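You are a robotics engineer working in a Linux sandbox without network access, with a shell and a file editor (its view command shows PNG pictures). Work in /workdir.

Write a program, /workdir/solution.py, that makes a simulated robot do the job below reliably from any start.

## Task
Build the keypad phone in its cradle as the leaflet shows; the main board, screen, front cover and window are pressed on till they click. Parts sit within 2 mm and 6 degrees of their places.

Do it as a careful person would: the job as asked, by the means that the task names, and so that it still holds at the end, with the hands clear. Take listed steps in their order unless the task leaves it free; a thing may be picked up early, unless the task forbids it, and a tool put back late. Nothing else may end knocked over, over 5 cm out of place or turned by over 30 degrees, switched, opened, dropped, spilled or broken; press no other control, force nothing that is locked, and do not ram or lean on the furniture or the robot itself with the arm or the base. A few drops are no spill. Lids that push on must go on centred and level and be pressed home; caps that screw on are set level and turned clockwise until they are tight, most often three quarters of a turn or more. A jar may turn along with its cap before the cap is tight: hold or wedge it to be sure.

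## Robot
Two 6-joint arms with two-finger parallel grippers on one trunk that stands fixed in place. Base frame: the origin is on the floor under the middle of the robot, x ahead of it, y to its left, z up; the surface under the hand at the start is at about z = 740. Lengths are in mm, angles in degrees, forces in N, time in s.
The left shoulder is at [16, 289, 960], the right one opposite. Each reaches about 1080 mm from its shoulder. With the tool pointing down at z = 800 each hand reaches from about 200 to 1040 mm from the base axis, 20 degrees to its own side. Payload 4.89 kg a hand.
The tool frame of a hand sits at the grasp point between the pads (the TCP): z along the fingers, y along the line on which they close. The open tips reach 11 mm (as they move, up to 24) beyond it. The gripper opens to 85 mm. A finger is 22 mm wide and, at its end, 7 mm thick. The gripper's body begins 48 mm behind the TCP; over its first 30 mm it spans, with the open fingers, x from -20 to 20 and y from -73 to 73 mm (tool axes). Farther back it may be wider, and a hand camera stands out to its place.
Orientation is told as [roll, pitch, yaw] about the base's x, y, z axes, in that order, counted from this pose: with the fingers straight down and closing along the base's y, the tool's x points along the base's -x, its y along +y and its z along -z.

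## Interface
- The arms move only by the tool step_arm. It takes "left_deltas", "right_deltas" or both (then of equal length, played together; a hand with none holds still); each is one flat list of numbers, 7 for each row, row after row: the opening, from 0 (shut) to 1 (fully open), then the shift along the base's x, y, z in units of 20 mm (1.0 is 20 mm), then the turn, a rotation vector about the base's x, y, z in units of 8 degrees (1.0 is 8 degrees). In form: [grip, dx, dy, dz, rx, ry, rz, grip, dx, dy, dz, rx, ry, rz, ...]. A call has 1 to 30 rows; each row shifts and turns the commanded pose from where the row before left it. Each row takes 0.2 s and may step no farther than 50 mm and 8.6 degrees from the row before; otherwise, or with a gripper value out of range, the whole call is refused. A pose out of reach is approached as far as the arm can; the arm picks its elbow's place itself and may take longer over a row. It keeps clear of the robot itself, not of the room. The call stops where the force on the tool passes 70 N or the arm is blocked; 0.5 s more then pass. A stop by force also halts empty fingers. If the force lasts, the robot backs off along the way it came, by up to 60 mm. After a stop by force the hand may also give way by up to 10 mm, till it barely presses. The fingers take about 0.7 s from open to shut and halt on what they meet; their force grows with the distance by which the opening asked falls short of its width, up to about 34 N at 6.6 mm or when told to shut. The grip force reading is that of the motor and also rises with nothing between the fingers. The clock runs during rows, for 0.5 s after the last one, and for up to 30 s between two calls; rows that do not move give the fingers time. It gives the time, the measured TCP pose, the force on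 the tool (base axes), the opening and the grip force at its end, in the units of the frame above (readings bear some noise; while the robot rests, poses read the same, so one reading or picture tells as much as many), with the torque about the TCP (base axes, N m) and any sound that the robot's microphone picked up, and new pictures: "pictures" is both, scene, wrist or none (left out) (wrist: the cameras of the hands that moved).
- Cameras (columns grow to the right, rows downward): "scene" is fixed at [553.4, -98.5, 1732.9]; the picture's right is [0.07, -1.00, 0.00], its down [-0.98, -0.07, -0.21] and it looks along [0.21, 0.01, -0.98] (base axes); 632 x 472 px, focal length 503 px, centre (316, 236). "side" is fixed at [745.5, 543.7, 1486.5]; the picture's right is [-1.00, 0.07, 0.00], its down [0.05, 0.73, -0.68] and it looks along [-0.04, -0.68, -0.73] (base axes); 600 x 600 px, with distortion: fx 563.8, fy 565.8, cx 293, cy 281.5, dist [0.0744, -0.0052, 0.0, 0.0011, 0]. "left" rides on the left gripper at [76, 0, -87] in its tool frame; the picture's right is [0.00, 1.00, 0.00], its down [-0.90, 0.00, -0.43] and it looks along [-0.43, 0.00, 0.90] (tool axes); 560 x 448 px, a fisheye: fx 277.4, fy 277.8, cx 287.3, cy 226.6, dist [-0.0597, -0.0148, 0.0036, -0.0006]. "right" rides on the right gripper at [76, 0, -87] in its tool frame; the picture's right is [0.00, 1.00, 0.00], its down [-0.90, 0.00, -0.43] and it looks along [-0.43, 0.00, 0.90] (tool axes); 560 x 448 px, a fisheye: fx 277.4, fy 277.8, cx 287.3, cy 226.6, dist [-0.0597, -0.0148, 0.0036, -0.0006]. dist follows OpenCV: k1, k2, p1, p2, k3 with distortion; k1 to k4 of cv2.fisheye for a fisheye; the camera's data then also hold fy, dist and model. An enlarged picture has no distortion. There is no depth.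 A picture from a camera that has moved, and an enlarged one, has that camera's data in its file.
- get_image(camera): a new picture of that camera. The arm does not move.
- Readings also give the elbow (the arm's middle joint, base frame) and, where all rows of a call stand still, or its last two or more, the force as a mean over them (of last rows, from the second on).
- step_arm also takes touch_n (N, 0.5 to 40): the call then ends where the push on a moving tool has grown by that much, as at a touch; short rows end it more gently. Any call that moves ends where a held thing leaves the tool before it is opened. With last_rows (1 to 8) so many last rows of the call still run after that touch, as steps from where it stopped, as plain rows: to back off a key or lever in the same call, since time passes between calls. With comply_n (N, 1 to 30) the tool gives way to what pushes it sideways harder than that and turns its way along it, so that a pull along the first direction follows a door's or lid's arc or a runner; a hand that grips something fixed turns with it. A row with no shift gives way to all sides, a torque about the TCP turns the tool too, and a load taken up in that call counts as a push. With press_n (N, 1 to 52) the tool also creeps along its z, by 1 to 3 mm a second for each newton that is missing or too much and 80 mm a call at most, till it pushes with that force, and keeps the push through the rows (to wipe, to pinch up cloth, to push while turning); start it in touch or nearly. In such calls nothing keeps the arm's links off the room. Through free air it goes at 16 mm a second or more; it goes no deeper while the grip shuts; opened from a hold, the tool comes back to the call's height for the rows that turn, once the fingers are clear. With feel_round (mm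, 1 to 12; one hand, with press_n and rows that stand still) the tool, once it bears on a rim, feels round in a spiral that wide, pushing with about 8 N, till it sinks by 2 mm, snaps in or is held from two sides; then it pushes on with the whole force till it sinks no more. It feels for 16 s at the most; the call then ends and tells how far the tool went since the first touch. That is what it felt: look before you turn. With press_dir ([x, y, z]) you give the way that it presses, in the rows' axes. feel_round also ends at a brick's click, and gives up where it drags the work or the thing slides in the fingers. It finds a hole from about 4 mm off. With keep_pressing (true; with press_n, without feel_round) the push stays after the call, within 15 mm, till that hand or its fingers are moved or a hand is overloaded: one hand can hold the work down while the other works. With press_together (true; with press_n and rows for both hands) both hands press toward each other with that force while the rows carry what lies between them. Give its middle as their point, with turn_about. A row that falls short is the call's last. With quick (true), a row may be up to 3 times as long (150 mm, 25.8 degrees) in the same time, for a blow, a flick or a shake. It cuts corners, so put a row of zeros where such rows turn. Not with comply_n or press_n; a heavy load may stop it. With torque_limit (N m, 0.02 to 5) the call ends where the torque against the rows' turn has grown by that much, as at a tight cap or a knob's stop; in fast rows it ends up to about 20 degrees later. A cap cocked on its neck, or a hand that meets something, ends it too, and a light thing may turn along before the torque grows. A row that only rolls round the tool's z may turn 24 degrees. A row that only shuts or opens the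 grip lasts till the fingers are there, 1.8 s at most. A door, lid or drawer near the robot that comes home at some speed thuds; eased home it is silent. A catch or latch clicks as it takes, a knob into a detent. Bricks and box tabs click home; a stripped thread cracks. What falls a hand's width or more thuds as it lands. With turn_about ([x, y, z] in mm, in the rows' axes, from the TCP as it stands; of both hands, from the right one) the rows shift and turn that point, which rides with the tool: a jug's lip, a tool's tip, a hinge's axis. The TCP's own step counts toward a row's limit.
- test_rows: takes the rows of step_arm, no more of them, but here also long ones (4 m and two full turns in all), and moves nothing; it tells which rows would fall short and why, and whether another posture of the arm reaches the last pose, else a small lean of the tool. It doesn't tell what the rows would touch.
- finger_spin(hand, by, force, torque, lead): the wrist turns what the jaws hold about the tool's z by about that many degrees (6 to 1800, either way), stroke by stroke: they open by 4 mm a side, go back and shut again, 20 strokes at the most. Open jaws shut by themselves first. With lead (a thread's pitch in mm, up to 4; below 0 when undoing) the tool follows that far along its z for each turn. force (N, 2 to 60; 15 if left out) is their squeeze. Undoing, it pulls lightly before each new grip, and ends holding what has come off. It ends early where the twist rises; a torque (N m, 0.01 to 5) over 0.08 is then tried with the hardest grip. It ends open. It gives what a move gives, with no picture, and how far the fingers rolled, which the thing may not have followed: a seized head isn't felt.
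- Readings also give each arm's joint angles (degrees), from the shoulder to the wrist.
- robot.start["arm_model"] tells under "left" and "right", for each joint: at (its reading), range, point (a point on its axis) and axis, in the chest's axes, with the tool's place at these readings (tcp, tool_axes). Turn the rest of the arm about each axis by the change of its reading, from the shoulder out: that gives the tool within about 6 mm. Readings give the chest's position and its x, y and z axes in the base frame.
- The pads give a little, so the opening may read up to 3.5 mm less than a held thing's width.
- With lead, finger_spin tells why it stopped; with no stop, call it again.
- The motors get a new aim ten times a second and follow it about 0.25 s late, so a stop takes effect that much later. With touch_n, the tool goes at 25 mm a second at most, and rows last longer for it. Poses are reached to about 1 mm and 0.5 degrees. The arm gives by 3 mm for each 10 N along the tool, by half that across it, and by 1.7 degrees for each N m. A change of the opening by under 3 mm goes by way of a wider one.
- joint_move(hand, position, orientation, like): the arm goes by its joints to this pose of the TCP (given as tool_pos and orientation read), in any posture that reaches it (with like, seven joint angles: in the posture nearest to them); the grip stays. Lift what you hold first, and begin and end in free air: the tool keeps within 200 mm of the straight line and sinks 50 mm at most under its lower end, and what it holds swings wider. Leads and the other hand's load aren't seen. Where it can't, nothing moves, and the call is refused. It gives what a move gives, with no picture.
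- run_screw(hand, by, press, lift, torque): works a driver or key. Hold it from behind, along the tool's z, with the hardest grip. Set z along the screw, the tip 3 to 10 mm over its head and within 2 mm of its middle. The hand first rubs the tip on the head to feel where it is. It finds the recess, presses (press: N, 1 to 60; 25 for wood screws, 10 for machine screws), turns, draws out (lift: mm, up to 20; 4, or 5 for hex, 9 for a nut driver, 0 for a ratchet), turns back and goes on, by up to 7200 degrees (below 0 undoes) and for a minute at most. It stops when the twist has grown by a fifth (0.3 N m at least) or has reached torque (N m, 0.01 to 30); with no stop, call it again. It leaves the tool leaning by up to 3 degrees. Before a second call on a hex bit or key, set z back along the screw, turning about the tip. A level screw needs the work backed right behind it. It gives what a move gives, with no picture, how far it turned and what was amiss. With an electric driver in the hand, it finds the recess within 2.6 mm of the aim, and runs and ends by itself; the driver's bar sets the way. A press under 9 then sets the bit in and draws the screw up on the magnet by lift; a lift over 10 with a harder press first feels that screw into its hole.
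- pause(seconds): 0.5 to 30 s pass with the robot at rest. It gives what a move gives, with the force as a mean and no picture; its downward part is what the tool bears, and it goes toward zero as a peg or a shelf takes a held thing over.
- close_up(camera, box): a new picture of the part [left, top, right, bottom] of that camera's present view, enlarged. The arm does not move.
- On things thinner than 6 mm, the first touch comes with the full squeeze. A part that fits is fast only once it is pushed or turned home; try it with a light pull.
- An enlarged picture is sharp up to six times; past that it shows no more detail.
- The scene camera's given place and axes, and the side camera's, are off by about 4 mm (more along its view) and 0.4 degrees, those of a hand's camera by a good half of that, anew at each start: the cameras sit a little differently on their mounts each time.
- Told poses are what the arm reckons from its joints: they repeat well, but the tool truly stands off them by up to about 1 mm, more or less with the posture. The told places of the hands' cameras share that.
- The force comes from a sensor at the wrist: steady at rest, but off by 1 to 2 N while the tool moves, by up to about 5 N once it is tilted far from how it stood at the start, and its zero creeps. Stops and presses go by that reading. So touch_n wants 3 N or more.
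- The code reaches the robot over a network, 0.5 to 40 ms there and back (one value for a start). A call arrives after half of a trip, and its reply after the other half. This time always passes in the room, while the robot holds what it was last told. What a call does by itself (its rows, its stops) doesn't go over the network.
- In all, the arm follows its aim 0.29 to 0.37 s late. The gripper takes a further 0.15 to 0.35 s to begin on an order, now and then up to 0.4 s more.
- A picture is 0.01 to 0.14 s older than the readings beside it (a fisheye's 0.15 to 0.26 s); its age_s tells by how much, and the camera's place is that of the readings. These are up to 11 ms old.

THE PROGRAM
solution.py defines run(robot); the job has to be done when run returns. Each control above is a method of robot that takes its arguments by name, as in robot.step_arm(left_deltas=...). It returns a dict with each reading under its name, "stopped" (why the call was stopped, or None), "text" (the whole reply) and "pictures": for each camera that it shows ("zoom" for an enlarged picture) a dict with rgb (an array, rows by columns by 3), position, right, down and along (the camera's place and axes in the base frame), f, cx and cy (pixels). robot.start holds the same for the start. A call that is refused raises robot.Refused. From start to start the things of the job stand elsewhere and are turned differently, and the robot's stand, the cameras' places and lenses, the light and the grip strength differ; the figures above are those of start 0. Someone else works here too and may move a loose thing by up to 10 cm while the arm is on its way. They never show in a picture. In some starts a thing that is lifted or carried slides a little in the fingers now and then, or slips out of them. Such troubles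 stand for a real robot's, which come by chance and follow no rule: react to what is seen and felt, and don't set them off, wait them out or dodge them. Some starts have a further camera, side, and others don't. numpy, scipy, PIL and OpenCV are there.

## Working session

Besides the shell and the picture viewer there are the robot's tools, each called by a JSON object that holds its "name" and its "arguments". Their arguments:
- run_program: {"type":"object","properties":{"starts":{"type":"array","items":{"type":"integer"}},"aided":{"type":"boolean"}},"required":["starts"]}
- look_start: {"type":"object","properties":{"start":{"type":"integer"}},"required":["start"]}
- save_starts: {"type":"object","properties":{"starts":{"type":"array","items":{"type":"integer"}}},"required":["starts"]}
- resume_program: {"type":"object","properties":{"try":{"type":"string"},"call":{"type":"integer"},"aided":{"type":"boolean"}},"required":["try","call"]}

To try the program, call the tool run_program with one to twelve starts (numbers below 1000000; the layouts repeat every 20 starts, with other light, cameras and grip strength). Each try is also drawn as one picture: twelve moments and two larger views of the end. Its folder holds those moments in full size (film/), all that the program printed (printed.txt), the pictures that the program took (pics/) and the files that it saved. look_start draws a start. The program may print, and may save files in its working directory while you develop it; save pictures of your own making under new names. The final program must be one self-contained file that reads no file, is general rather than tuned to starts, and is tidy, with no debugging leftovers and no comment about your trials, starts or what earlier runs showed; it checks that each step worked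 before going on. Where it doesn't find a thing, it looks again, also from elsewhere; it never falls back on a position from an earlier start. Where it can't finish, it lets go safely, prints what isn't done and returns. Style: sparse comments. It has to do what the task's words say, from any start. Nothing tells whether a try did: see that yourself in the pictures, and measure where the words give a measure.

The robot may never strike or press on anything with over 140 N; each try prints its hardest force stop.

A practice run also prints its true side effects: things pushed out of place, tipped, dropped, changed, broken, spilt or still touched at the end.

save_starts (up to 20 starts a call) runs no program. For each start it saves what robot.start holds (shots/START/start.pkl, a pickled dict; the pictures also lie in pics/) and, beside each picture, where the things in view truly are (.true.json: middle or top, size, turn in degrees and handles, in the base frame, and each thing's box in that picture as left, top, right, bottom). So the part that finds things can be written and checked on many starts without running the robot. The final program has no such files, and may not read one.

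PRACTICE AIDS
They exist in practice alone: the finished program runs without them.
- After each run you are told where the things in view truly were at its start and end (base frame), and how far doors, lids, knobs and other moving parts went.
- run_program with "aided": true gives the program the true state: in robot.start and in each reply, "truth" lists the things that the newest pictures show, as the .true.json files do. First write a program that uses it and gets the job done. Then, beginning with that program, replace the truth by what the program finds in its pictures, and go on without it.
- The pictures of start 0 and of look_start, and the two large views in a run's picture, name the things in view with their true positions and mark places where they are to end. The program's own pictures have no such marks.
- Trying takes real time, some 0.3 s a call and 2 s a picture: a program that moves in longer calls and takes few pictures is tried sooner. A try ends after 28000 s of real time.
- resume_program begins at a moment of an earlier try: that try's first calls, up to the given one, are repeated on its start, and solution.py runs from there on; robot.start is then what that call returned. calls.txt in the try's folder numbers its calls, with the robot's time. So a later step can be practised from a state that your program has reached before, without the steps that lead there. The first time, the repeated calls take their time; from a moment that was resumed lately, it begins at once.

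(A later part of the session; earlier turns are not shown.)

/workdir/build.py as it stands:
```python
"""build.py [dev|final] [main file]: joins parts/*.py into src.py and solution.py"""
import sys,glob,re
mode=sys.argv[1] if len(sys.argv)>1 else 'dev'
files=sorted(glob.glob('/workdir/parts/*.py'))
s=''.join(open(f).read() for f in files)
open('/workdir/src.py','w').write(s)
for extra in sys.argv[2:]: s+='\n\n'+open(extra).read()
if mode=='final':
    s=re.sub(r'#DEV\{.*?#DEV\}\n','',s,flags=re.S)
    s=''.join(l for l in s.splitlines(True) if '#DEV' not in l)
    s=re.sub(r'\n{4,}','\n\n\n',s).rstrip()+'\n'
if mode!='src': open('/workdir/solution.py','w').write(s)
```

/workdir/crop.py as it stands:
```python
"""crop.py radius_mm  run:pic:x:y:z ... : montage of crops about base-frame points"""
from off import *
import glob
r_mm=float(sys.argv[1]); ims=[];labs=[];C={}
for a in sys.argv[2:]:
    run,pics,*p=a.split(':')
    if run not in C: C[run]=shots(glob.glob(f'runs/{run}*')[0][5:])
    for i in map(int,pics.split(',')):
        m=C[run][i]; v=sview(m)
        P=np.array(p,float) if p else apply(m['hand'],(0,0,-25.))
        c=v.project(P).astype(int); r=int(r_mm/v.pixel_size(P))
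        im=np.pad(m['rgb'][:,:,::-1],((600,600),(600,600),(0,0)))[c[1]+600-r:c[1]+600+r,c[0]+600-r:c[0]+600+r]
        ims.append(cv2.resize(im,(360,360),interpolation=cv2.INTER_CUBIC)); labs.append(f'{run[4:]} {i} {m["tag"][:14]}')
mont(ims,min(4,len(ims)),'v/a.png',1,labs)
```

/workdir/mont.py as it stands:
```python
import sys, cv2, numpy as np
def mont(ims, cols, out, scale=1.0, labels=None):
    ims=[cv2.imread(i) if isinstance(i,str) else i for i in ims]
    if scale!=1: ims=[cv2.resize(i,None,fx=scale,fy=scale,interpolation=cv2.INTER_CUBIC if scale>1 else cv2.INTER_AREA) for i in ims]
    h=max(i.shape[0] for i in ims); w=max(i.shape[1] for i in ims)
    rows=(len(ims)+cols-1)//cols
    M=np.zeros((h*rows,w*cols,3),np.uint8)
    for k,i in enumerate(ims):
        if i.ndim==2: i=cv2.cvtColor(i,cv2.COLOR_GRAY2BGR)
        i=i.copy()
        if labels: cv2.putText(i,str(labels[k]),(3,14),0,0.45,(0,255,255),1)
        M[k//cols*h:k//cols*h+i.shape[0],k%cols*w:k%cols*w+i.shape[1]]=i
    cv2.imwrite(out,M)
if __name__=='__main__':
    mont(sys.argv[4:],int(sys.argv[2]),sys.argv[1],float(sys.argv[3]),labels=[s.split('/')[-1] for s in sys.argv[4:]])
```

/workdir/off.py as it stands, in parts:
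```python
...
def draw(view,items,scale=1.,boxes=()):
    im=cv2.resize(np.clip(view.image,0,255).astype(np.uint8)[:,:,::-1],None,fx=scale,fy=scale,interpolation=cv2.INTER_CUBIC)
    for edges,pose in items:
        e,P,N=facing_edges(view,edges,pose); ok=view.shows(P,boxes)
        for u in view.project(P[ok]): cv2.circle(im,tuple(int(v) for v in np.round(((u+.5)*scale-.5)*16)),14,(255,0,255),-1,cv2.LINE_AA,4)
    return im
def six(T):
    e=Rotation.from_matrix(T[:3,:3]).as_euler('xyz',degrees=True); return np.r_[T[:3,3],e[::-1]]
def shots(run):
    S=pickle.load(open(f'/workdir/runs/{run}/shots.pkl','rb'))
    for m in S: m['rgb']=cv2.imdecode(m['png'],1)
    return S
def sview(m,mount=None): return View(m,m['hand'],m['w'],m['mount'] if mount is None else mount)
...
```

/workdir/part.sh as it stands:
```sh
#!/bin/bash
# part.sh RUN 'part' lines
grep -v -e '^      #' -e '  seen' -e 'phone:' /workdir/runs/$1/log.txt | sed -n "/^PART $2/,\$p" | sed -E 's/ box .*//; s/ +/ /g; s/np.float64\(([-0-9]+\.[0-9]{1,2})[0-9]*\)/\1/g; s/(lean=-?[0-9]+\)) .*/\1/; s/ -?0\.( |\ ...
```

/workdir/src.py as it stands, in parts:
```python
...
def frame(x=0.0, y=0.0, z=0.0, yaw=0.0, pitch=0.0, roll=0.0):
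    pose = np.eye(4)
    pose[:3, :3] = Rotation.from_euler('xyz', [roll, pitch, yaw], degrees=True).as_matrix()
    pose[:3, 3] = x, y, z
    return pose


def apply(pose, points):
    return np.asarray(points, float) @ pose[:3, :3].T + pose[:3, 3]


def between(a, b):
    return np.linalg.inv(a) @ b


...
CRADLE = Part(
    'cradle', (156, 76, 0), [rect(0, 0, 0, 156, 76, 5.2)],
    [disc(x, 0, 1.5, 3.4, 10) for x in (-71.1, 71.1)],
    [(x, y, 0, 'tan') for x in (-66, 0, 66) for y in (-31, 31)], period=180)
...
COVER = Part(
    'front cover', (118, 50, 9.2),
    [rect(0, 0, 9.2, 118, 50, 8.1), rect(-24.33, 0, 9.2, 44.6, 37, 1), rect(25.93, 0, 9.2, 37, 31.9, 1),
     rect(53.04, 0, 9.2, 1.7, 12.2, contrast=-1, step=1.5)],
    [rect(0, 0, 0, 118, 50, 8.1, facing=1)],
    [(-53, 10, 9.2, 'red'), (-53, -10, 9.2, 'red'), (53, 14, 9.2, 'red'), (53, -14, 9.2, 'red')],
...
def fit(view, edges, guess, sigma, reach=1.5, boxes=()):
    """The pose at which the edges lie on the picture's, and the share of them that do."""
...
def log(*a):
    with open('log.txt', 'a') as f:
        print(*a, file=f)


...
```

View /workdir/v/a.png

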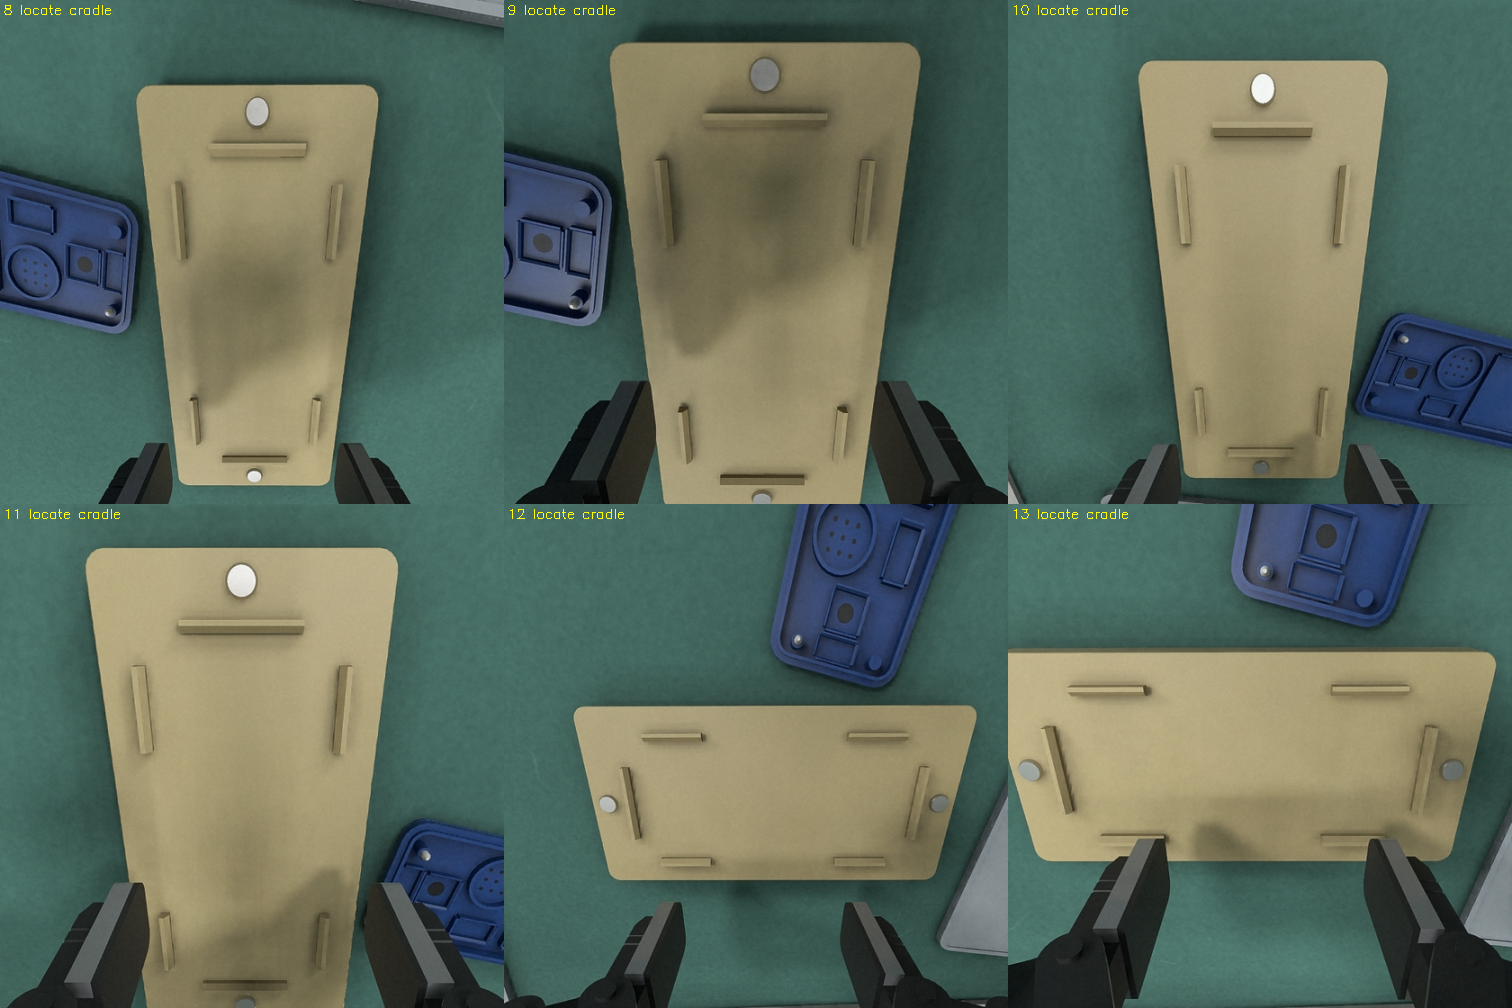

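```bash
cd /workdir && python3 build.py src && cat > t13.py <<'EOF'
from off import *
import glob
for run in ['038_start41','038_start42','038_start44','038_start37','029_start21']:
    S=shots(run)
    for name in ('left','right'):
        m=[m for m in S if m['arm']==name][0]
        print(run,name,'told cam in hand',apply(np.linalg.inv(m['hand']),m['position']))
S=shots('038_start41')
for i in (8,9,10,11,12,13):
    m=S[i]; v=sview(m,np.zeros(6)); g=frame(740,-90,751.2,-90)
    best=max((fit(v,CRADLE.edges,g@frame(dx,dy,dz),(8,8,8,3,4,4),4.0) for dx in (-5,0,5) for dy in (-5,0,5) for dz in (-6,0,6)),key=lambda r:r[1])
    print(i,round(best[1],2),six(best[0]),'in hand-aligned',six(between(m['hand'],best[0]@np.linalg.inv(g)@m['hand'])))
EOF
python3 t13.py; grep -h CAL runs/03[48]*/log.txt runs/029*/log.txt | sed -E 's/ +/ /g; s/pose.*median//' | awk '{printf "%s | ", $0} NR%2==0 {print ""}'
```

```text
038_start41 left told cam in hand [-75.5  -0.9  87.2]
038_start41 right told cam in hand [-76.5   0.1  87.2]
038_start42 left told cam in hand [-74.95   0.1   87.13]
038_start42 right told cam in hand [-75.7  -0.5  87. ]
038_start44 left told cam in hand [-76.05   1.1   87.17]
038_start44 right told cam in hand [-74.8   0.2  86.7]
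038_start37 left told cam in hand [-76.5  -0.2  87. ]
038_start37 right told cam in hand [-75.95   0.4   86.97]
029_start21 left told cam in hand [-74.9   0.9  87.4]
029_start21 right told cam in hand [-75.   -0.7  87. ]
8 1.0 [741.31 -88.58 757.98 -89.93   0.08   0.31] in hand-aligned [-1.35  1.06  6.71  0.07  0.08  0.31]
9 1.0 [741.21 -88.51 757.95 -89.93   0.05   0.19] in hand-aligned [-1.44  1.06  6.74  0.07  0.05  0.19]
10 1.0 [738.43 -91.98 758.07 -89.93  -0.11  -0.12] in hand-aligned [-1.86  1.5   6.79  0.07  0.11  0.12]
11 1.0 [738.51 -92.09 757.93 -89.93  -0.14  -0.29] in hand-aligned [-1.98  1.27  6.73  0.07  0.14  0.29]
12 0.99 [738.05 -88.84 758.03 -89.91   0.1   -0.08] in hand-aligned [-1.87  1.11  6.77  0.09  0.08  0.1 ]
13 1.0 [738.2  -88.86 758.39 -89.9    0.21  -0.15] in hand-aligned [-1.69  1.    7.16  0.1   0.15  0.21]
CAL left mount [ 0.19 -1.64 3.6 -0. -0.3 0.19]  0.041 | CAL right mount [ 2.01 -0.69 -0.21 0. 0.07 0.04]  0.052 | 
CAL left mount [ 1.66 0.02 -2.9 -0. -0.04 0.24]  0.098 | CAL right mount [-0.23 -2.2 -1.64 0. -0.01 0.07]  0.067 | 
CAL left mount [0.56 1.13 2.93 0. 0.04 0.23]  0.058 | CAL right mount [-0.01 -1.48 3.18 -0. -0.07 -0.06]  0.073 | 
CAL left mount [-0.07 -0.52 5.39 0. -0.21 0.21]  0.04 | CAL right mount [ 1.56 -1.29 -1.67 0. -0.3 -0.22]  0.047 | 
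CAL left mount [ 1.23 0.45 1.41 -0. 0.18 0.05]  0.08 | CAL right mount [ 0.55 1.4 0.29 0. -0.14 0.39]  0.047 | 
CAL left mount [-1.93 0.76 -0.97 0. 0.1 -0.1 ]  0.054 | CAL right mount [ 1.17 -0.88 -3.56 -0. 0.1 0.45]  0.062 | 
CAL left mount [ 2.05 0.23 -0.62 -0. 0.15 0.45]  0.075 | CAL right mount [ 0.53 -0.82 -0.91 0. 0.29 0.07]  0.056 | 
CAL left mount [-0.23 -0.03 1.51 -0. 0.28 0.28]  0.083 | CAL right mount [-0.33 1.02 -1.88 -0. 0.02 -0.39]  0.068 | 
CAL left mount [ 1.42 3.07 2.95 0. -0.07 -0.49]  0.098 | CAL right mount [ 0.76 4.37 5.32 0. 0. -0.11]  0.066 | 
CAL left mount [-8.75 -3.81 4.75 -0. -0.59 0.92]  0.313 | CAL left mount [-12.71 -0.95 10.65 0. 0.13 -0.18]  0.116 | 
CAL right mount [ 0.78 -0.85 0.28 0. 0.06 -0.13]  0.069 | CAL left mount [-4.73 -2.69 3.07 -0. 0.11 0.1 ]  0.066 | 
CAL right mount [ 2.66 -0.11 0.78 0. -0.18 0.02]  0.043 | CAL left mount [ 2.51 -2.67 -3.68 -0. -0.05 -0.04]  0.072 | 
CAL right mount [ 0.59 1.52 4.34 -0. -0.18 0.15]  0.043 | CAL left mount [ 1.59 -0.19 0.39 -0. -0.08 0.22]  0.098 | 
CAL right mount [ 4.2 1.81 -2.51 -0. 0.06 -0.2 ]  0.071 | CAL left mount [ 1.41 0.28 1.54 0. -0.33 -0.05]  0.078 | 
CAL right mount [0.02 0.2 3.82 0. 0.21 0.06]  0.073 | CAL left mount [ 0.6 -0.6 -2.36 0. -0.01 -0.11]  0.054 | 
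CAL right mount [ 0.73 1.25 0.78 0. 0.1 -0.14]  0.049 | CAL left mount [ 2.02 -1.51 1.92 0. 0.16 -0.31]  0.102 | 
CAL right mount [ 0.47 0.65 2.45 -0. 0.03 0.36]  0.072 | CAL left mount [-1.96 0.42 2.45 -0. 0. -0.3 ]  0.07 | 
CAL right mount [ 0.11 0.46 -1.63 -0. -0.01 0. ]  0.043 | CAL left mount [ 0.35 -0.06 1.3 0. -0.3 -0.15]  0.063 | 
CAL right mount [ 0.55 1.39 -1.72 0. -0.06 -0.17]  0.068 | CAL left mount [ 1.73 0.65 0.98 0. -0.08 0.38]  0.053 | 
CAL right mount [-1.05 0.39 3.47 0. -0.09 -0.13]  0.063 | CAL left mount [-2.8 -0.85 2.35 -0. -0.11 0.03]  0.053 | 
CAL right mount [-2.78 -0.58 4.48 0. -0.25 0.18]  0.048 | 
```

```bash
cd /workdir && ./part.sh 038_start37 earpiece 90 | uniq -w 45 | sed '/^PART call/,$d'; ./part.sh 038_start34 'number keypad' 32 | sed '/^PART front/,$d' | tail -n +5
```

```text
PART earpiece <79>
 seek earpiece 0.94 [653.62 315.42 749.09 -77.23 0 -0. ] <80>
 locate earpiece 0.98 [652.96 315.3 751.1 -77.3 0 0. ] moved [-0.03 -0.66 2. -0.07] 
 felt 0.37 pose [652.95 315.39 751.47 -77.32 0 0. ] 1.0
 grip Grip(turn=0, shift=7.3, width=14.1, tips=-0.1, lean=0) <81>
 open fingers 0.79 [ -6.43 0.1 -24.16 -0.08 -0.2 -0.1 ] 
TROUBLE stopped in row 13 (left hand): the held thing left the tool <82>
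 seek earpiece 0.98 [738.56 58.54 762.03 -89.46 0 -0. ]
PART earpiece <83>
 locate earpiece 0.84 [741.08 54.56 762.93 -90.03 0 0. ] moved [ 4. 2.48 0.89 -0.56] (2.75, 14.1, 5.67)
 felt -4.68 pose [740.91 52.97 758.25 -89.85 0 0. ] 0.6
 grip Grip(turn=0, shift=0, width=14.1, tips=3.57, lean=32) <84> <85>
 open fingers 0.32 [-12.52 -0.67 -27.24 -0.5 31.8 -0.43] 
TROUBLE the fingers missed the earpiece
PART earpiece <86>
 locate earpiece 0.35 [739.13 53.56 760.55 -89.67 0 -0. ] moved [-0.6 -1.78 2.31 0.18] (2.75, 14.1, 5.67) <87>
 seek earpiece 0.98 [738.49 58.48 762.56 -89.82 0 -0. ]
 felt -2.21 pose [739.47 53.01 758.35 -89.72 0 -0. ] 0.62
 grip Grip(turn=0, shift=0, width=14.1, tips=3.47, lean=32) <88> <89>
 open fingers 0.34 [-13.42 -0.23 -26.59 -0.25 32.1 0.04] 
TROUBLE the fingers missed the earpiece
PART earpiece <90>
 locate earpiece 0.4 [739.42 52.96 757.97 -89.48 0 0. ] moved [ 0.05 -0.04 -0.37 0.23] (2.75, 14.1, 5.67) <91>
 seek earpiece 0.98 [737.81 58.12 763.03 -90.11 0 -0. ]
 felt 0.17 pose [739.82 53.01 758.15 -89.77 0 0. ] 0.77
 grip Grip(turn=90, shift=0, width=2.75, tips=5.17, lean=32) <92> <93>
 open fingers 0.77 [-14.77 0.08 -28.11 -89.9 -0.04 -32.2 ] 
 HEARD pop 357
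TROUBLE the fingers missed the earpiece
PART earpiece <94>
 locate earpiece 0.38 [740.41 53.03 759.23 -89.39 0 0. ] moved [-0.02 0.59 1.08 0.38] (2.75, 14.1, 5.67) <95>
 seek earpiece 0.81 [736.83 68.32 762.63 -88.94 0 -0. ]
TROUBLE the earpiece was not where it had been
PART earpiece <96>
 locate earpiece 0.91 [735.31 67.77 765.98 -87.39 0 -0. ] moved [ 0.53 -1.53 3.35 1.55] 
 HEARD snap 367
 felt -1.42 pose [735.3 67.37 764.57 -87.4 0 -0. ] 1.0
 grip Grip(turn=0, shift=7.3, width=14.1, tips=-0.1, lean=0) <97>
 open fingers 0.77 [ -7.82 0 -24.06 -0.11 -0.2 0.1 ]  <98>
 in hand 0.67 [ 0.17 -0.2 0 -0. 0.01 0 ] w 13.9 9.0 <99> <100>
 in hand 0.74 [ 0.09 0.02 0 0.04 0 -0.01] w 13.9 8.9
 DOWN earpiece False [-0.15 0.05 2.15 -0.09 0.2 -0.11] F [-1. 0.2 1. ] <101>
 INSPECT earpiece 0.61 0.97 [0.05 0.63 0.9 ]
 TAP earpiece 0.65 True
 open fingers 0.91 [ -0.5 -0.12 -22.04 179.98 0 -0.2 ]  <95>
 in hand 0.94 [ 0.44 -0.18 0.02 0.23 -1.1 -0.75] w 39.9 5.8 <96> <97>
 in hand 0.96 [ 1.03 -0.07 -1.43 0.06 -2.17 -0.79] w 39.9 5.6 <98>
 in hand 0.96 [ 0.11 -0.08 0.03 -0.02 -2.49 -0.89] w 39.9 6.2
 DOWN number keypad False [0.04 0.58 2.54 0.05 0.19 0.09] F [0.6 0.3 0.5] <99>
 INSPECT number keypad 0.93 0.98 [1.32 0.23 0.07]
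 COAX number keypad [ 1.32 0.23 1.46 0.07 -0.02 0.01] excess 2.25 <100>
 INSPECT number keypad 0.91 0.98 [1.31 0.14 0.14]
 TAP number keypad 2.05 False
 COAX number keypad [ 1.31 0.14 1.33 0.14 -0.02 0.01] excess 2.25 <101>
 INSPECT number keypad 0.84 0.97 [1.41 0.15 0.18]
 TAP number keypad 2.15 False
 COAX number keypad [ 1.41 0.15 1.41 0.18 -0.01 0.01] excess 2.15 <102>
 INSPECT number keypad 0.92 0.97 [1.23 0.22 0.31]
 TAP number keypad 2.35 False
TROUBLE the number keypad is not in its seat
PART number keypad <103>
 locate number keypad 0.87 [740. 91.23 761.86 -89.79 0 -0. ] moved [-0.77 -0.48 0.07 0 ] 
 felt 0.91 pose [740.01 91.04 762.77 -89.86 0 -0. ] 0.82
 grip Grip(turn=0, shift=0, width=39.9, tips=-0.34, lean=0) <104>
 open fingers 0.82 [ 0.79 0.1 -21.93 -179.79 0.1 0 ]  <105>
 in hand 0.92 [-0.64 0.17 -0.06 0.14 2.49 -0.48] w 39.9 6.1 <106> <107>
 in hand 0.9 [-0.12 -0.05 -0.02 -0.05 2.98 -0.54] w 39.9 6.3
 DOWN number keypad False [ 0.18 0.55 2.6 -0.29 -0.58 0.04] F [-0.3 0.2 1.1] <108>
 INSPECT number keypad 0.64 0.81 [-0.33 0.18 -0.03]
 TAP number keypad 0.65 False
```

```bash
cd /workdir && python3 crop.py 18 038_start37:82,83,86,87,90,94,95,101:739:58:763 && cp v/a.png v/b.png && python3 crop.py 30 038_start34:98,99,102,108:740:88:763
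```

```text
(no output)
```

View /workdir/v/b.png

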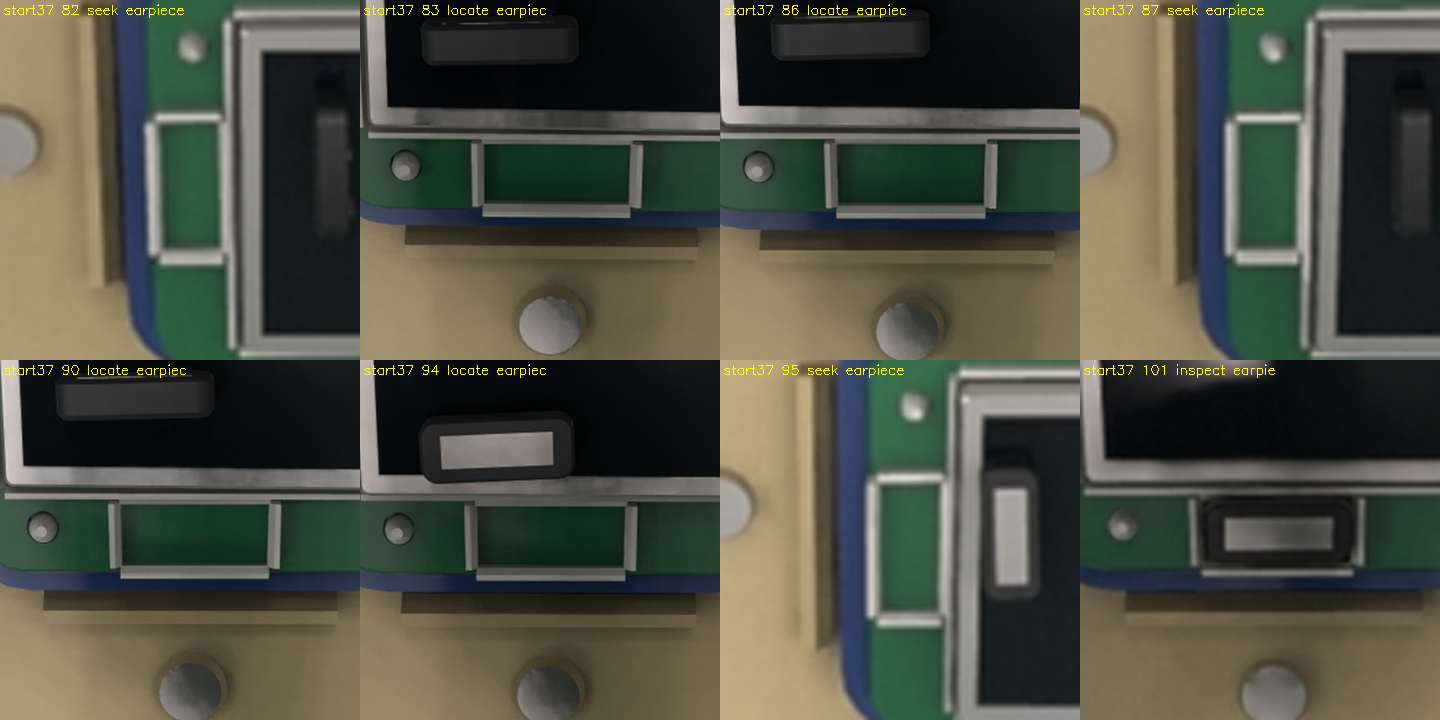

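View /workdir/v/a.png

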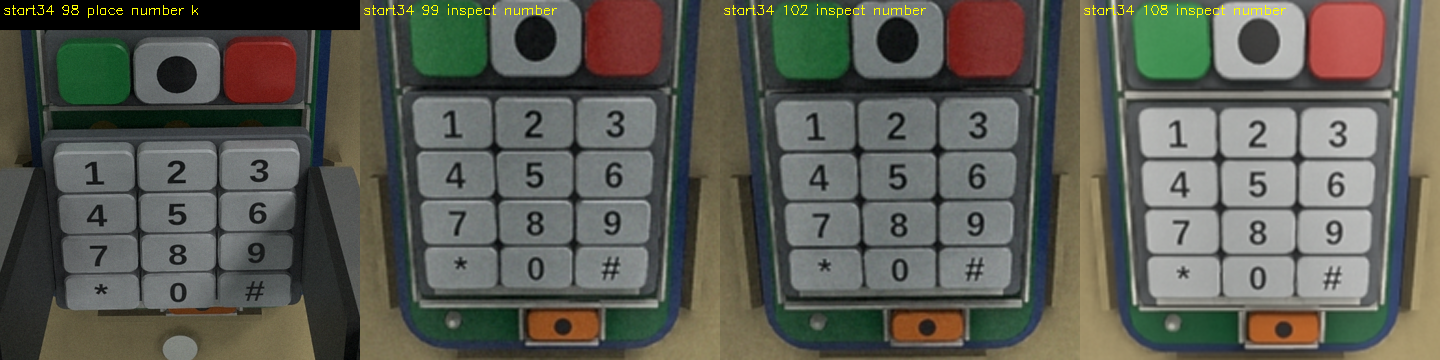

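```bash
cd /workdir && cat > t14.py <<'EOF'
import re,glob,numpy as np
np.set_printoptions(suppress=True,precision=2,linewidth=200)
for d in sorted(glob.glob('runs/02[4-9]*/log.txt')+glob.glob('runs/03[48]*/log.txt')):
    H=[];down=None
    for l in open(d):
        if l.startswith(('PART','  open fingers')): H=[]
        m=re.match(r'  in hand ([\d.]+) \[(.*?)\]',l)
        if m: H.append([float(m[1])]+list(map(float,m[2].split())))
        m=re.match(r'  DOWN (.*) (True|False) \[(.*?)\]',l)
        if m: down=m
        m=re.match(r'  INSPECT (.*) ([\d.]+) ([\d.]+) \[(.*)\]',l) or re.match(r'  INSPECT (.*) ([\d.]+)() \[(.*)\]',l)
        if m and H and down:
            h=np.array(H); t=h[:,1:4].sum(0)
            if abs(t[2])>0.7 or abs(t[0])>1.5: print(d[5:16],m[1][:10],'shares',h[:,0],'dx',h[:,1],'dz',h[:,3],'pitch',h[-1,5],'down',down[2][0],down[3].split()[2],'seen',m[4].split()[:2])
            H=[]
EOF
python3 t14.py
```

```text
025_start19 torch lamp shares [0.61 0.62 0.69 0.73] dx [ 0.35  1.23  0.59 -0.22] dz [ 0.  0. -0.  0.] pitch 0.0 down F 2.71 seen ['0.', '-1.81']
025_start19 main board shares [0.94 0.88] dx [-1.65 -0.02] dz [-0.01 -0.  ] pitch -1.75 down F 2.23 seen ['-0.63', '-0.08']
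029_start21 main board shares [0.88 0.92] dx [-0.19 -0.01] dz [0.63 0.31] pitch 0.22 down F 2.65 seen ['-0.13', '-0.2']
029_start27 microphone shares [0.44 0.5  0.6 ] dx [ 0.18  1.46 -0.03] dz [ 0.  0. -0.] pitch 0.0 down F 2.6 seen ['0.72', '-0.7']
038_start34 number key shares [0.94 0.96 0.96] dx [0.44 1.03 0.11] dz [ 0.02 -1.43  0.03] pitch -2.49 down F 2.54 seen ['1.32', '0.23']
038_start37 number key shares [0.9  0.97] dx [-1.96 -0.12] dz [ 0.02 -0.01] pitch -1.78 down T 3.26 seen ['-0.39', '0.51']
038_start38 back shell shares [0.96 0.97] dx [3.27 0.12] dz [-0.26  0.09] pitch -0.29 down F 0.64 seen ['0.42', '0.29']
```

```bash
cd /workdir && for f in runs/02[3-9]*/log.txt runs/03[48]*/log.txt; do echo -n "${f:5:11}: "; grep -e HEARD -e '^PART' $f | awk '/^PART/{p=substr($2,1,4)} /HEARD/{$1="";$NF=""; printf "%s@%s", $0, p}' | tr -s ' '; echo; done | awk -F: '{c[$2]=c[$2]" "$1} END{for(k in c) print k, "<=", c[k]}' | cut -c1-260; grep -h -o "'heard': [^}]*" runs/0[23]*/log.txt | sort | uniq -c
```

```text
  snap @main snap @scre <=  029_start27
  snap @main snap @scre snap @fron snap @wind pop @wind snap @wind <=  038_start36
  snap @main snap @scre snap @fron snap @wind <=  024_start9/ 025_start19 025_start20 025_start22 029_start21 029_start23 029_start24 029_start25 029_start26 029_start30 034_start29 034_start31 034_start32 034_start33 038_start34 038_start35 038_start38 038_st
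  <=  023_start3/ 024_start0/ 025_start21 026_start22 027_start22 028_start22 029_start28 038_start41
  snap @main snap @scre pop @earp snap @earp pop @numb snap @numb snap @fron snap @wind <=  038_start37
      3 'heard': 'pop'
     89 'heard': 'snap'
      1 'heard': 'snap', 'stopped in row 14 (left hand)': "the force on the tool changed by as much as was asked; the commanded pose now lies on the row's line, as far along as the tool got"
```

```bash
cd /workdir && grep -B7 -A7 'HEARD pop' runs/038_start36/log.txt | grep -v -e picture -e phone: | sed -E 's/ +/ /g' | cut -c1-190; echo; sed -n '/^PART number/,$p' runs/038_start37/log.txt | grep -B9 -A3 'HEARD pop' | grep -v -e picture -e phone: | sed -E 's/ +/ /g' | cut -c1-190; ./part.sh 038_start37 'call key' 40 | sed '/^PART front/,$d' | grep -v -e 'in hand' -e felt
```

```text
 INSPECT window 0.86 0.53 [3.64 0.66 2.44]
 #469 r t=863.1 n=6 at [742. 30.6 801.6 -88. -0.1 -0.3] err [-0.2 0.3 -0.2 -0.4 -0.1 -0.3] F [-0.4 0.1 0.3] o=0.0 w=0.0 g=25.0 
 #470 r t=866.1 n=26 at [742.2 30.8 791.9 -88. -0.1 -0.3] err [ 0. 0.5 14.1 -0.3 -0.1 -0.2] F [-0.1 0.1 1.4] o=0.0 w=0.0 g=20.8 {'touch_n': 3.0} stopped in row 13 (right hand): the force on 
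 COAX window [ 3.64 0.66 1. 2.44 -0.02 -0. ] excess 1.1
 #471 r t=871.8 n=25 at [741.7 34.1 791.2 -90.3 -0.3 0. ] err [ 0.2 0.2 -0.7 -0.2 -0.3 0.1] F [ 0.8 -0.6 2.8] o=0.0 w=0.0 g=20.8 {'press_n': 3} {'heard': 'snap'}
 HEARD snap 471
 #472 r t=873.4 n=5 at [741.5 34. 799.3 -90.3 -0.3 0. ] err [ 0. 0.1 -1.4 -0.2 -0.3 0.1] F [ 0.1 0.2 -0.3] o=0.0 w=0.0 g=24.9 {'heard': 'pop'}
 HEARD pop 472
 #473 r t=875.2 n=6 at [741.5 -16.1 806. -89.9 0.2 -0.1] err [ 0. -0.1 0. 0.2 0.2 -0.1] F [0.4 0.3 0.2] o=85.0 w=85.1 g=0.1 
 INSPECT window 0.53 0.34 [-0.01 -1.12 0.37]
 #475 r t=878.1 n=6 at [741.3 33.9 801.7 -89.9 0.2 -0.1] err [-0.4 0.1 -0.1 0.2 0.2 -0.1] F [ 0.1 -0.1 0.3] o=0.0 w=0.0 g=23.5 

 felt 2.12 pose [ 733.29 -69.56 751.67 -113.2 0. 0. ] 0.45
 grip Grip(turn=0, shift=0, width=39.9, tips=-0.4, lean=0) [0. 0.7 0.85 1.15 1. 1.15 1.15 1.34 1.44]
 #462 l t=917.1 n=5 at [732.6 -69.3 783.4 66.7 0.1 -0.1] err [-0.7 0.3 0.3 -0.1 0.1 -0.1] F [-0.5 0.3 1.5] o=48.9 w=49.7 g=0.0 
 #463 l t=919.0 n=6 at [733.2 -69. 773.7 66.7 0.1 -0.1] err [ 0. 0.5 -0. -0.1 0.1 -0.1] F [ 0.2 -0.1 1.2] o=48.9 w=49.7 g=0.1 {'touch_n': 3.0} 
 open fingers 0.29 [ -0.43 0.32 -22.04 -179.37 0.1 -0.1 ] 
 #465 l t=920.5 n=3 at [733.2 -69. 773.7 66.7 0.1 -0.1] err [ 0. 0.5 -0. -0.1 0.1 -0.1] F [ 0. -0.5 1.2] o=36.4 w=40.1 g=10.2 
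 #466 l t=922.2 n=5 at [733.2 -68.9 785.5 66.7 0.1 -0.1] err [ 0. 0.6 -0.2 -0.1 0.1 -0.1] F [-0.5 0. 0.5] o=36.4 w=40.1 g=9.6 
 #467 l t=925.2 n=12 at [739.9 142.4 790.5 90. 0.1 0. ] err [-0.4 -0.1 -0.1 0.1 0.1 -0. ] F [-0.7 -0.1 0.9] o=36.4 w=40.1 g=8.9 {'heard': 'pop'}
 HEARD pop 467
 in hand 0.9 [-1.96 0.17 0.02 0.54 -1.59 -2.12] w 40.1 8.9
PART call keypad <102>
 locate call keypad 0.92 [ 773.81 -190.35 750.92 -110.34 0 0. ] moved [ 0.57 -1.36 4.02 0.27] 
 grip Grip(turn=0, shift=-3, width=40, tips=-0.4, lean=0) <103>
 open fingers 0.88 [ -2.51 -0.73 -21.84 -179.86 -0.1 0 ]  <104>
 DOWN call keypad True [ 0.16 -0.43 2.87 0 0.32 -0.49] F [ 0.6 -0.1 0.8] <107>
 INSPECT call keypad 0.96 0.87 [-0.16 0.06 -0.36]
 TAP call keypad 0.64 False
PART number keypad <108>
 locate number keypad 0.98 [ 730.57 -91.37 752.74 -110.05 0 -0. ] moved [2.16 0.28 5.44 0.26] 
 grip Grip(turn=0, shift=0, width=39.9, tips=-0.4, lean=0) <109>
 open fingers 0.94 [ 0.41 -0.12 -22.23 179.97 0.3 0.2 ] 
TROUBLE stopped in row 7 (left hand): the held thing left the tool <110>
 seek number keypad 0.63 [ 730.77 -70. 750.54 -113.21 -15.2 -0.64] <111>
 seek number keypad 0.63 [ 730.77 -70. 750.54 -113.21 -15.2 -0.64] <112>
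 seek number keypad 0.63 [ 730.77 -70. 750.54 -113.21 -15.2 -0.64] <113>
 seek number keypad 0.63 [ 730.77 -70. 750.54 -113.21 -15.2 -0.64] <114>
 seek number keypad 0.63 [ 730.77 -70. 750.54 -113.21 -15.2 -0.64] <115>
 seek number keypad 0.63 [ 730.77 -70. 750.54 -113.21 -15.2 -0.64] <116>
 seek number keypad 0.63 [ 730.77 -70. 750.54 -113.21 -15.2 -0.64] <117>
 seek number keypad 0.63 [ 730.77 -70. 750.54 -113.21 -15.2 -0.64] <118>
 seek number keypad 0.63 [ 730.77 -70. 750.54 -113.21 -15.2 -0.64]
PART number keypad <119>
 locate number keypad 0.51 [ 733.52 -69.02 749.55 -113.22 0 -0. ] moved [-1.99 2.14 -0.99 -0.01] 
 grip Grip(turn=0, shift=0, width=39.9, tips=-0.4, lean=0) <120>
 open fingers 0.29 [ -0.43 0.32 -22.04 -179.37 0.1 -0.1 ] 
 HEARD pop 467 <121>
 HEARD snap 473
 DOWN number keypad True [ 0.26 -0.07 3.26 0.04 -0.03 0.42] F [-0.4 -0.2 1.6] <124>
 INSPECT number keypad 0.74 0.97 [-0.39 0.51 -0.41]
 TAP number keypad 0.75 True
```

```bash
cd /workdir && ./part.sh 038_start36 window 16 | tail -n +5; grep -A3 'DOWN window' runs/038_start36/log.txt | sed -E 's/ +/ /g' | cut -c1-150; grep -h -e 'INSPECT window' runs/029*/log.txt runs/038*/log.txt | awk '{$1=$2="";printf "%s |", $0}'; N=$(grep -B1 -m1 -A6 'DOWN window' runs/038_start36/log.txt | grep -o 'picture [0-9]*' | tail -1 | cut -d' ' -f2); python3 crop.py 36 038_start36:$((N-1)),$N,$((N+1)):740:34:767 034_start31:111:690:34:767
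```

```text
 open fingers 0.96 [ 0.92 -0.33 -20.09 -0.18 0 0.3 ]  <111>
 in hand 0.89 [ 0.16 0.03 0.08 -0.13 -1.17 0.72] w 40.0 7.2 <112> <113>
 in hand 0.95 [-0.04 -0.02 0.06 -0.02 -1.16 0.96] w 40.0 7.2
 DOWN window False [ 0.27 0.04 3.53 0.01 -0.06 0.36] F [0.4 0.2 2.4] <114>
 INSPECT window 0.86 0.53 [3.64 0.66 2.44]
 COAX window [ 3.64 0.66 1. 2.44 -0.02 0 ] excess 1.1
 HEARD snap 471
 HEARD pop 472 <115>
 INSPECT window 0.53 0.34 [-0.01 -1.12 0.37]
 HEARD snap 476
 TAP window 0.5 True
 press 8 0.3 [-2.3 -1.1 8.3] True
 DOWN window False [ 0.27 0.04 3.53 0.01 -0.06 0.36] F [0.4 0.2 2.4]
 #465 r t=856.7 n=3 at [741.8 34.4 788.3 -90.1 1.1 -0.7] err [ 0.1 -0.2 0. 0. -0.1 -0. ] F [ 1.1 -0.1 2.3] o=41.5 w=42.5 g=0.0 
 #466 r t=858.3 n=5 at [741.6 34.3 802.2 -90.1 1.1 -0.6] err [-0.1 -0.3 -0.1 0. -0.1 0.1] F [-0.1 0.1 0. ] o=41.5 w=42.5 g=0.2 
 #467 r t=860.1 n=6 at [741.4 -15.9 806.1 -90.1 -0.1 0.2] err [-0.1 0. 0.1 -0.1 -0.1 0.2] F [0. 0.3 0.5] o=85.0 w=85.1 g=0.1 
  0.67 0.57 [-0.09 -0.18 1.52] |  0.72 0.56 [0.61 0.12 0.1 ] |  0.65 0.55 [-0.19 -0.46 -1.1 ] |  0.53 0.51 [-0.95 -0.2 -0.22] |  0.53 0.51 [ 1.15 0.5 -0.59] |  0.5 0.5 [-0.62 -0.2 -0.33] |  0.51 0.52 [ 0.2 0.15 -0.31] |  0.59 0.62 [0.28 0.59 0.43] |  0.77 0.6 [ 0.34 0.05 -0.23] |  0.76 0.75 [ 0.13 -0.58 0.54] |  0.69 0.31 [0.03 0.68 0.17] |  0.62 0.49 [0.11 0.53 1.46] |  0.58 0.3 [-0.04 -0.02 2.37] |  0.86 0.53 [3.64 0.66 2.44] |  0.53 0.34 [-0.01 -1.12 0.37] |  0.69 0.48 [0.52 0.11 0.75] |  0.74 0.37 [-0.08 -0.02 0.1 ] |  0.62 0.35 [-0.22 -0.8 -0.56] |  0.65 0.26 [-2.58 -0.67 0.14] |  0.64 0.14 [-2.6 -0.63 0.14] |
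```

View /workdir/v/a.png

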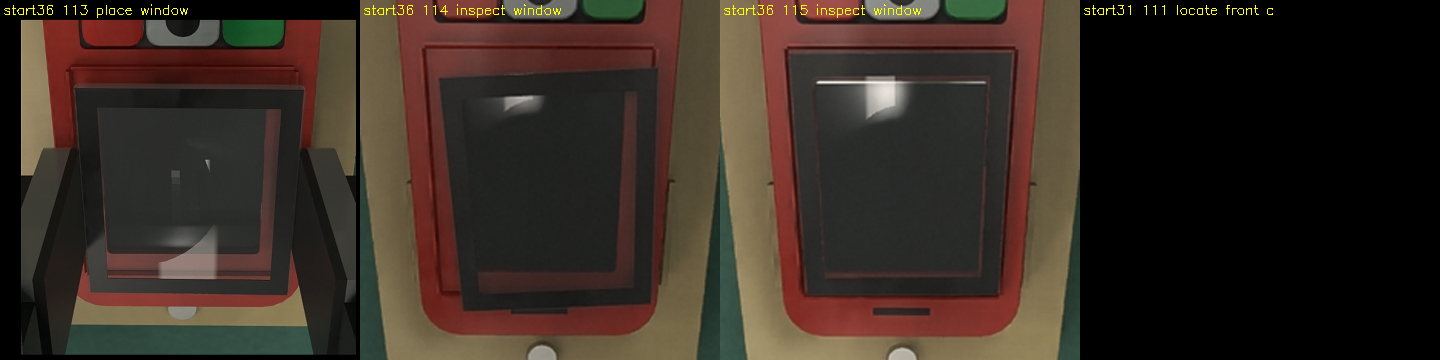

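```bash
cd /workdir && sed -n '/^PART front/,$p' runs/038_start36/log.txt | grep -e phone: -e INSPECT -e DOWN -e TAP -e press -e picture| grep -v '#' | sed -E 's/ +/ /g; s/ box.*//' | cut -c1-100 | tail -n +3 | head -34; python3 build.py src; cat > t15.py <<'EOF'
from off import *
S=shots('038_start36'); st=pickle.load(open('runs/038_start36/states.pkl','rb'))['window']
ims=[]
for i in (112,115):
    v=sview(S[i]); c=st['arms'][S[i]['arm']=='right']['cradle']
    c=fit(v,CRADLE.edges,c,(1,1,.01,.5,.02,.02),2.0)[0]
    g=c@st['seats']['front cover']
    for dy in (-1,-.5,0,.5,1):
        p,s=fit(v,COVER.edges,g@frame(0,dy),(.3,.3,.002,.2,.002,.002),1.0); print(i,dy,round(s,2),six(between(c,p)))
    ims.append(draw(v,[(COVER.edges,g)],1.5))
mont(ims,2,'v/a.png',1)
EOF
python3 t15.py
```

```text
 [picture 104 place front cover
 [picture 105 place front cover
 phone: cradle 1.0 [0.22 0.1 0. 0.01]
 phone: back shell 0.67 [-0.18 -0.01 -0. 0.02]
 [picture 106 place front cover
 DOWN front cover True [ 0.07 0.03 5.9 -0.02 0.04 -0.23] F [ 0.1 -0.1 0.3]
 [picture 107 inspect front cover
 phone: cradle 1.0 [-0.26 -0. 0. 0.04]
 phone: back shell 0.0 [-0. 0. 0. -0.]
 INSPECT front cover 0.89 0.95 [ 0.45 -1.32 0.31]
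 [picture 108 inspect front cover
 phone: cradle 1.0 [-0.03 -0.05 0. 0.05]
 phone: back shell 0.0 [ 0. 0. 0. -0.]
 INSPECT front cover 0.93 0.95 [ 0.41 -1.5 0.4 ]
 TAP front cover 0.19 True
 press 8 -0.11 [-2.3 0.9 8.4] True
 [picture 109 locate window
 [picture 110 locate window
 [picture 111 place window
 [picture 112 place window
 phone: cradle 0.97 [ 0.02 -0.11 0. -0.01]
 phone: back shell 0.0 [ 0. -0. -0. 0.]
 phone: front cover 0.22 [ 0.06 -0.07 -0. 0.04]
 [picture 113 place window
 DOWN window False [ 0.27 0.04 3.53 0.01 -0.06 0.36] F [0.4 0.2 2.4]
 [picture 114 inspect window
 phone: cradle 1.0 [ 0.07 -0.01 0. 0.02]
 phone: back shell 0.0 [ 0. 0. 0. -0.]
 phone: front cover 0.34 [ 0.22 -0. 0. -0.04]
 INSPECT window 0.86 0.53 [3.64 0.66 2.44]
 [picture 115 inspect window
 phone: cradle 1.0 [0.29 0.2 0. 0.02]
 phone: back shell 0.0 [0. 0. 0. 0.]
 phone: front cover 0.43 [-0.02 -0.11 0. 0.11]
112 -1 0.68 [ 0.27  0.48  4.2  -0.09  0.   -0.  ]
112 -0.5 0.67 [ 0.27  0.51  4.2  -0.07  0.    0.  ]
112 0 0.33 [ 0.27  1.71  4.2  -0.13  0.   -0.  ]
112 0.5 0.31 [ 0.31  2.4   4.2  -0.13  0.   -0.  ]
112 1 0.32 [ 0.29  2.51  4.2  -0.19  0.   -0.  ]
115 -1 0.85 [-0.1   0.05  4.2  -0.17  0.    0.  ]
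115 -0.5 0.86 [-0.09  0.08  4.2  -0.11  0.    0.  ]
115 0 0.43 [-0.09  1.61  4.2  -0.02  0.   -0.  ]
115 0.5 0.42 [-0.12  2.24  4.2  -0.12  0.   -0.  ]
115 1 0.42 [-0.07  3.62  4.2   0.1   0.   -0.  ]
```

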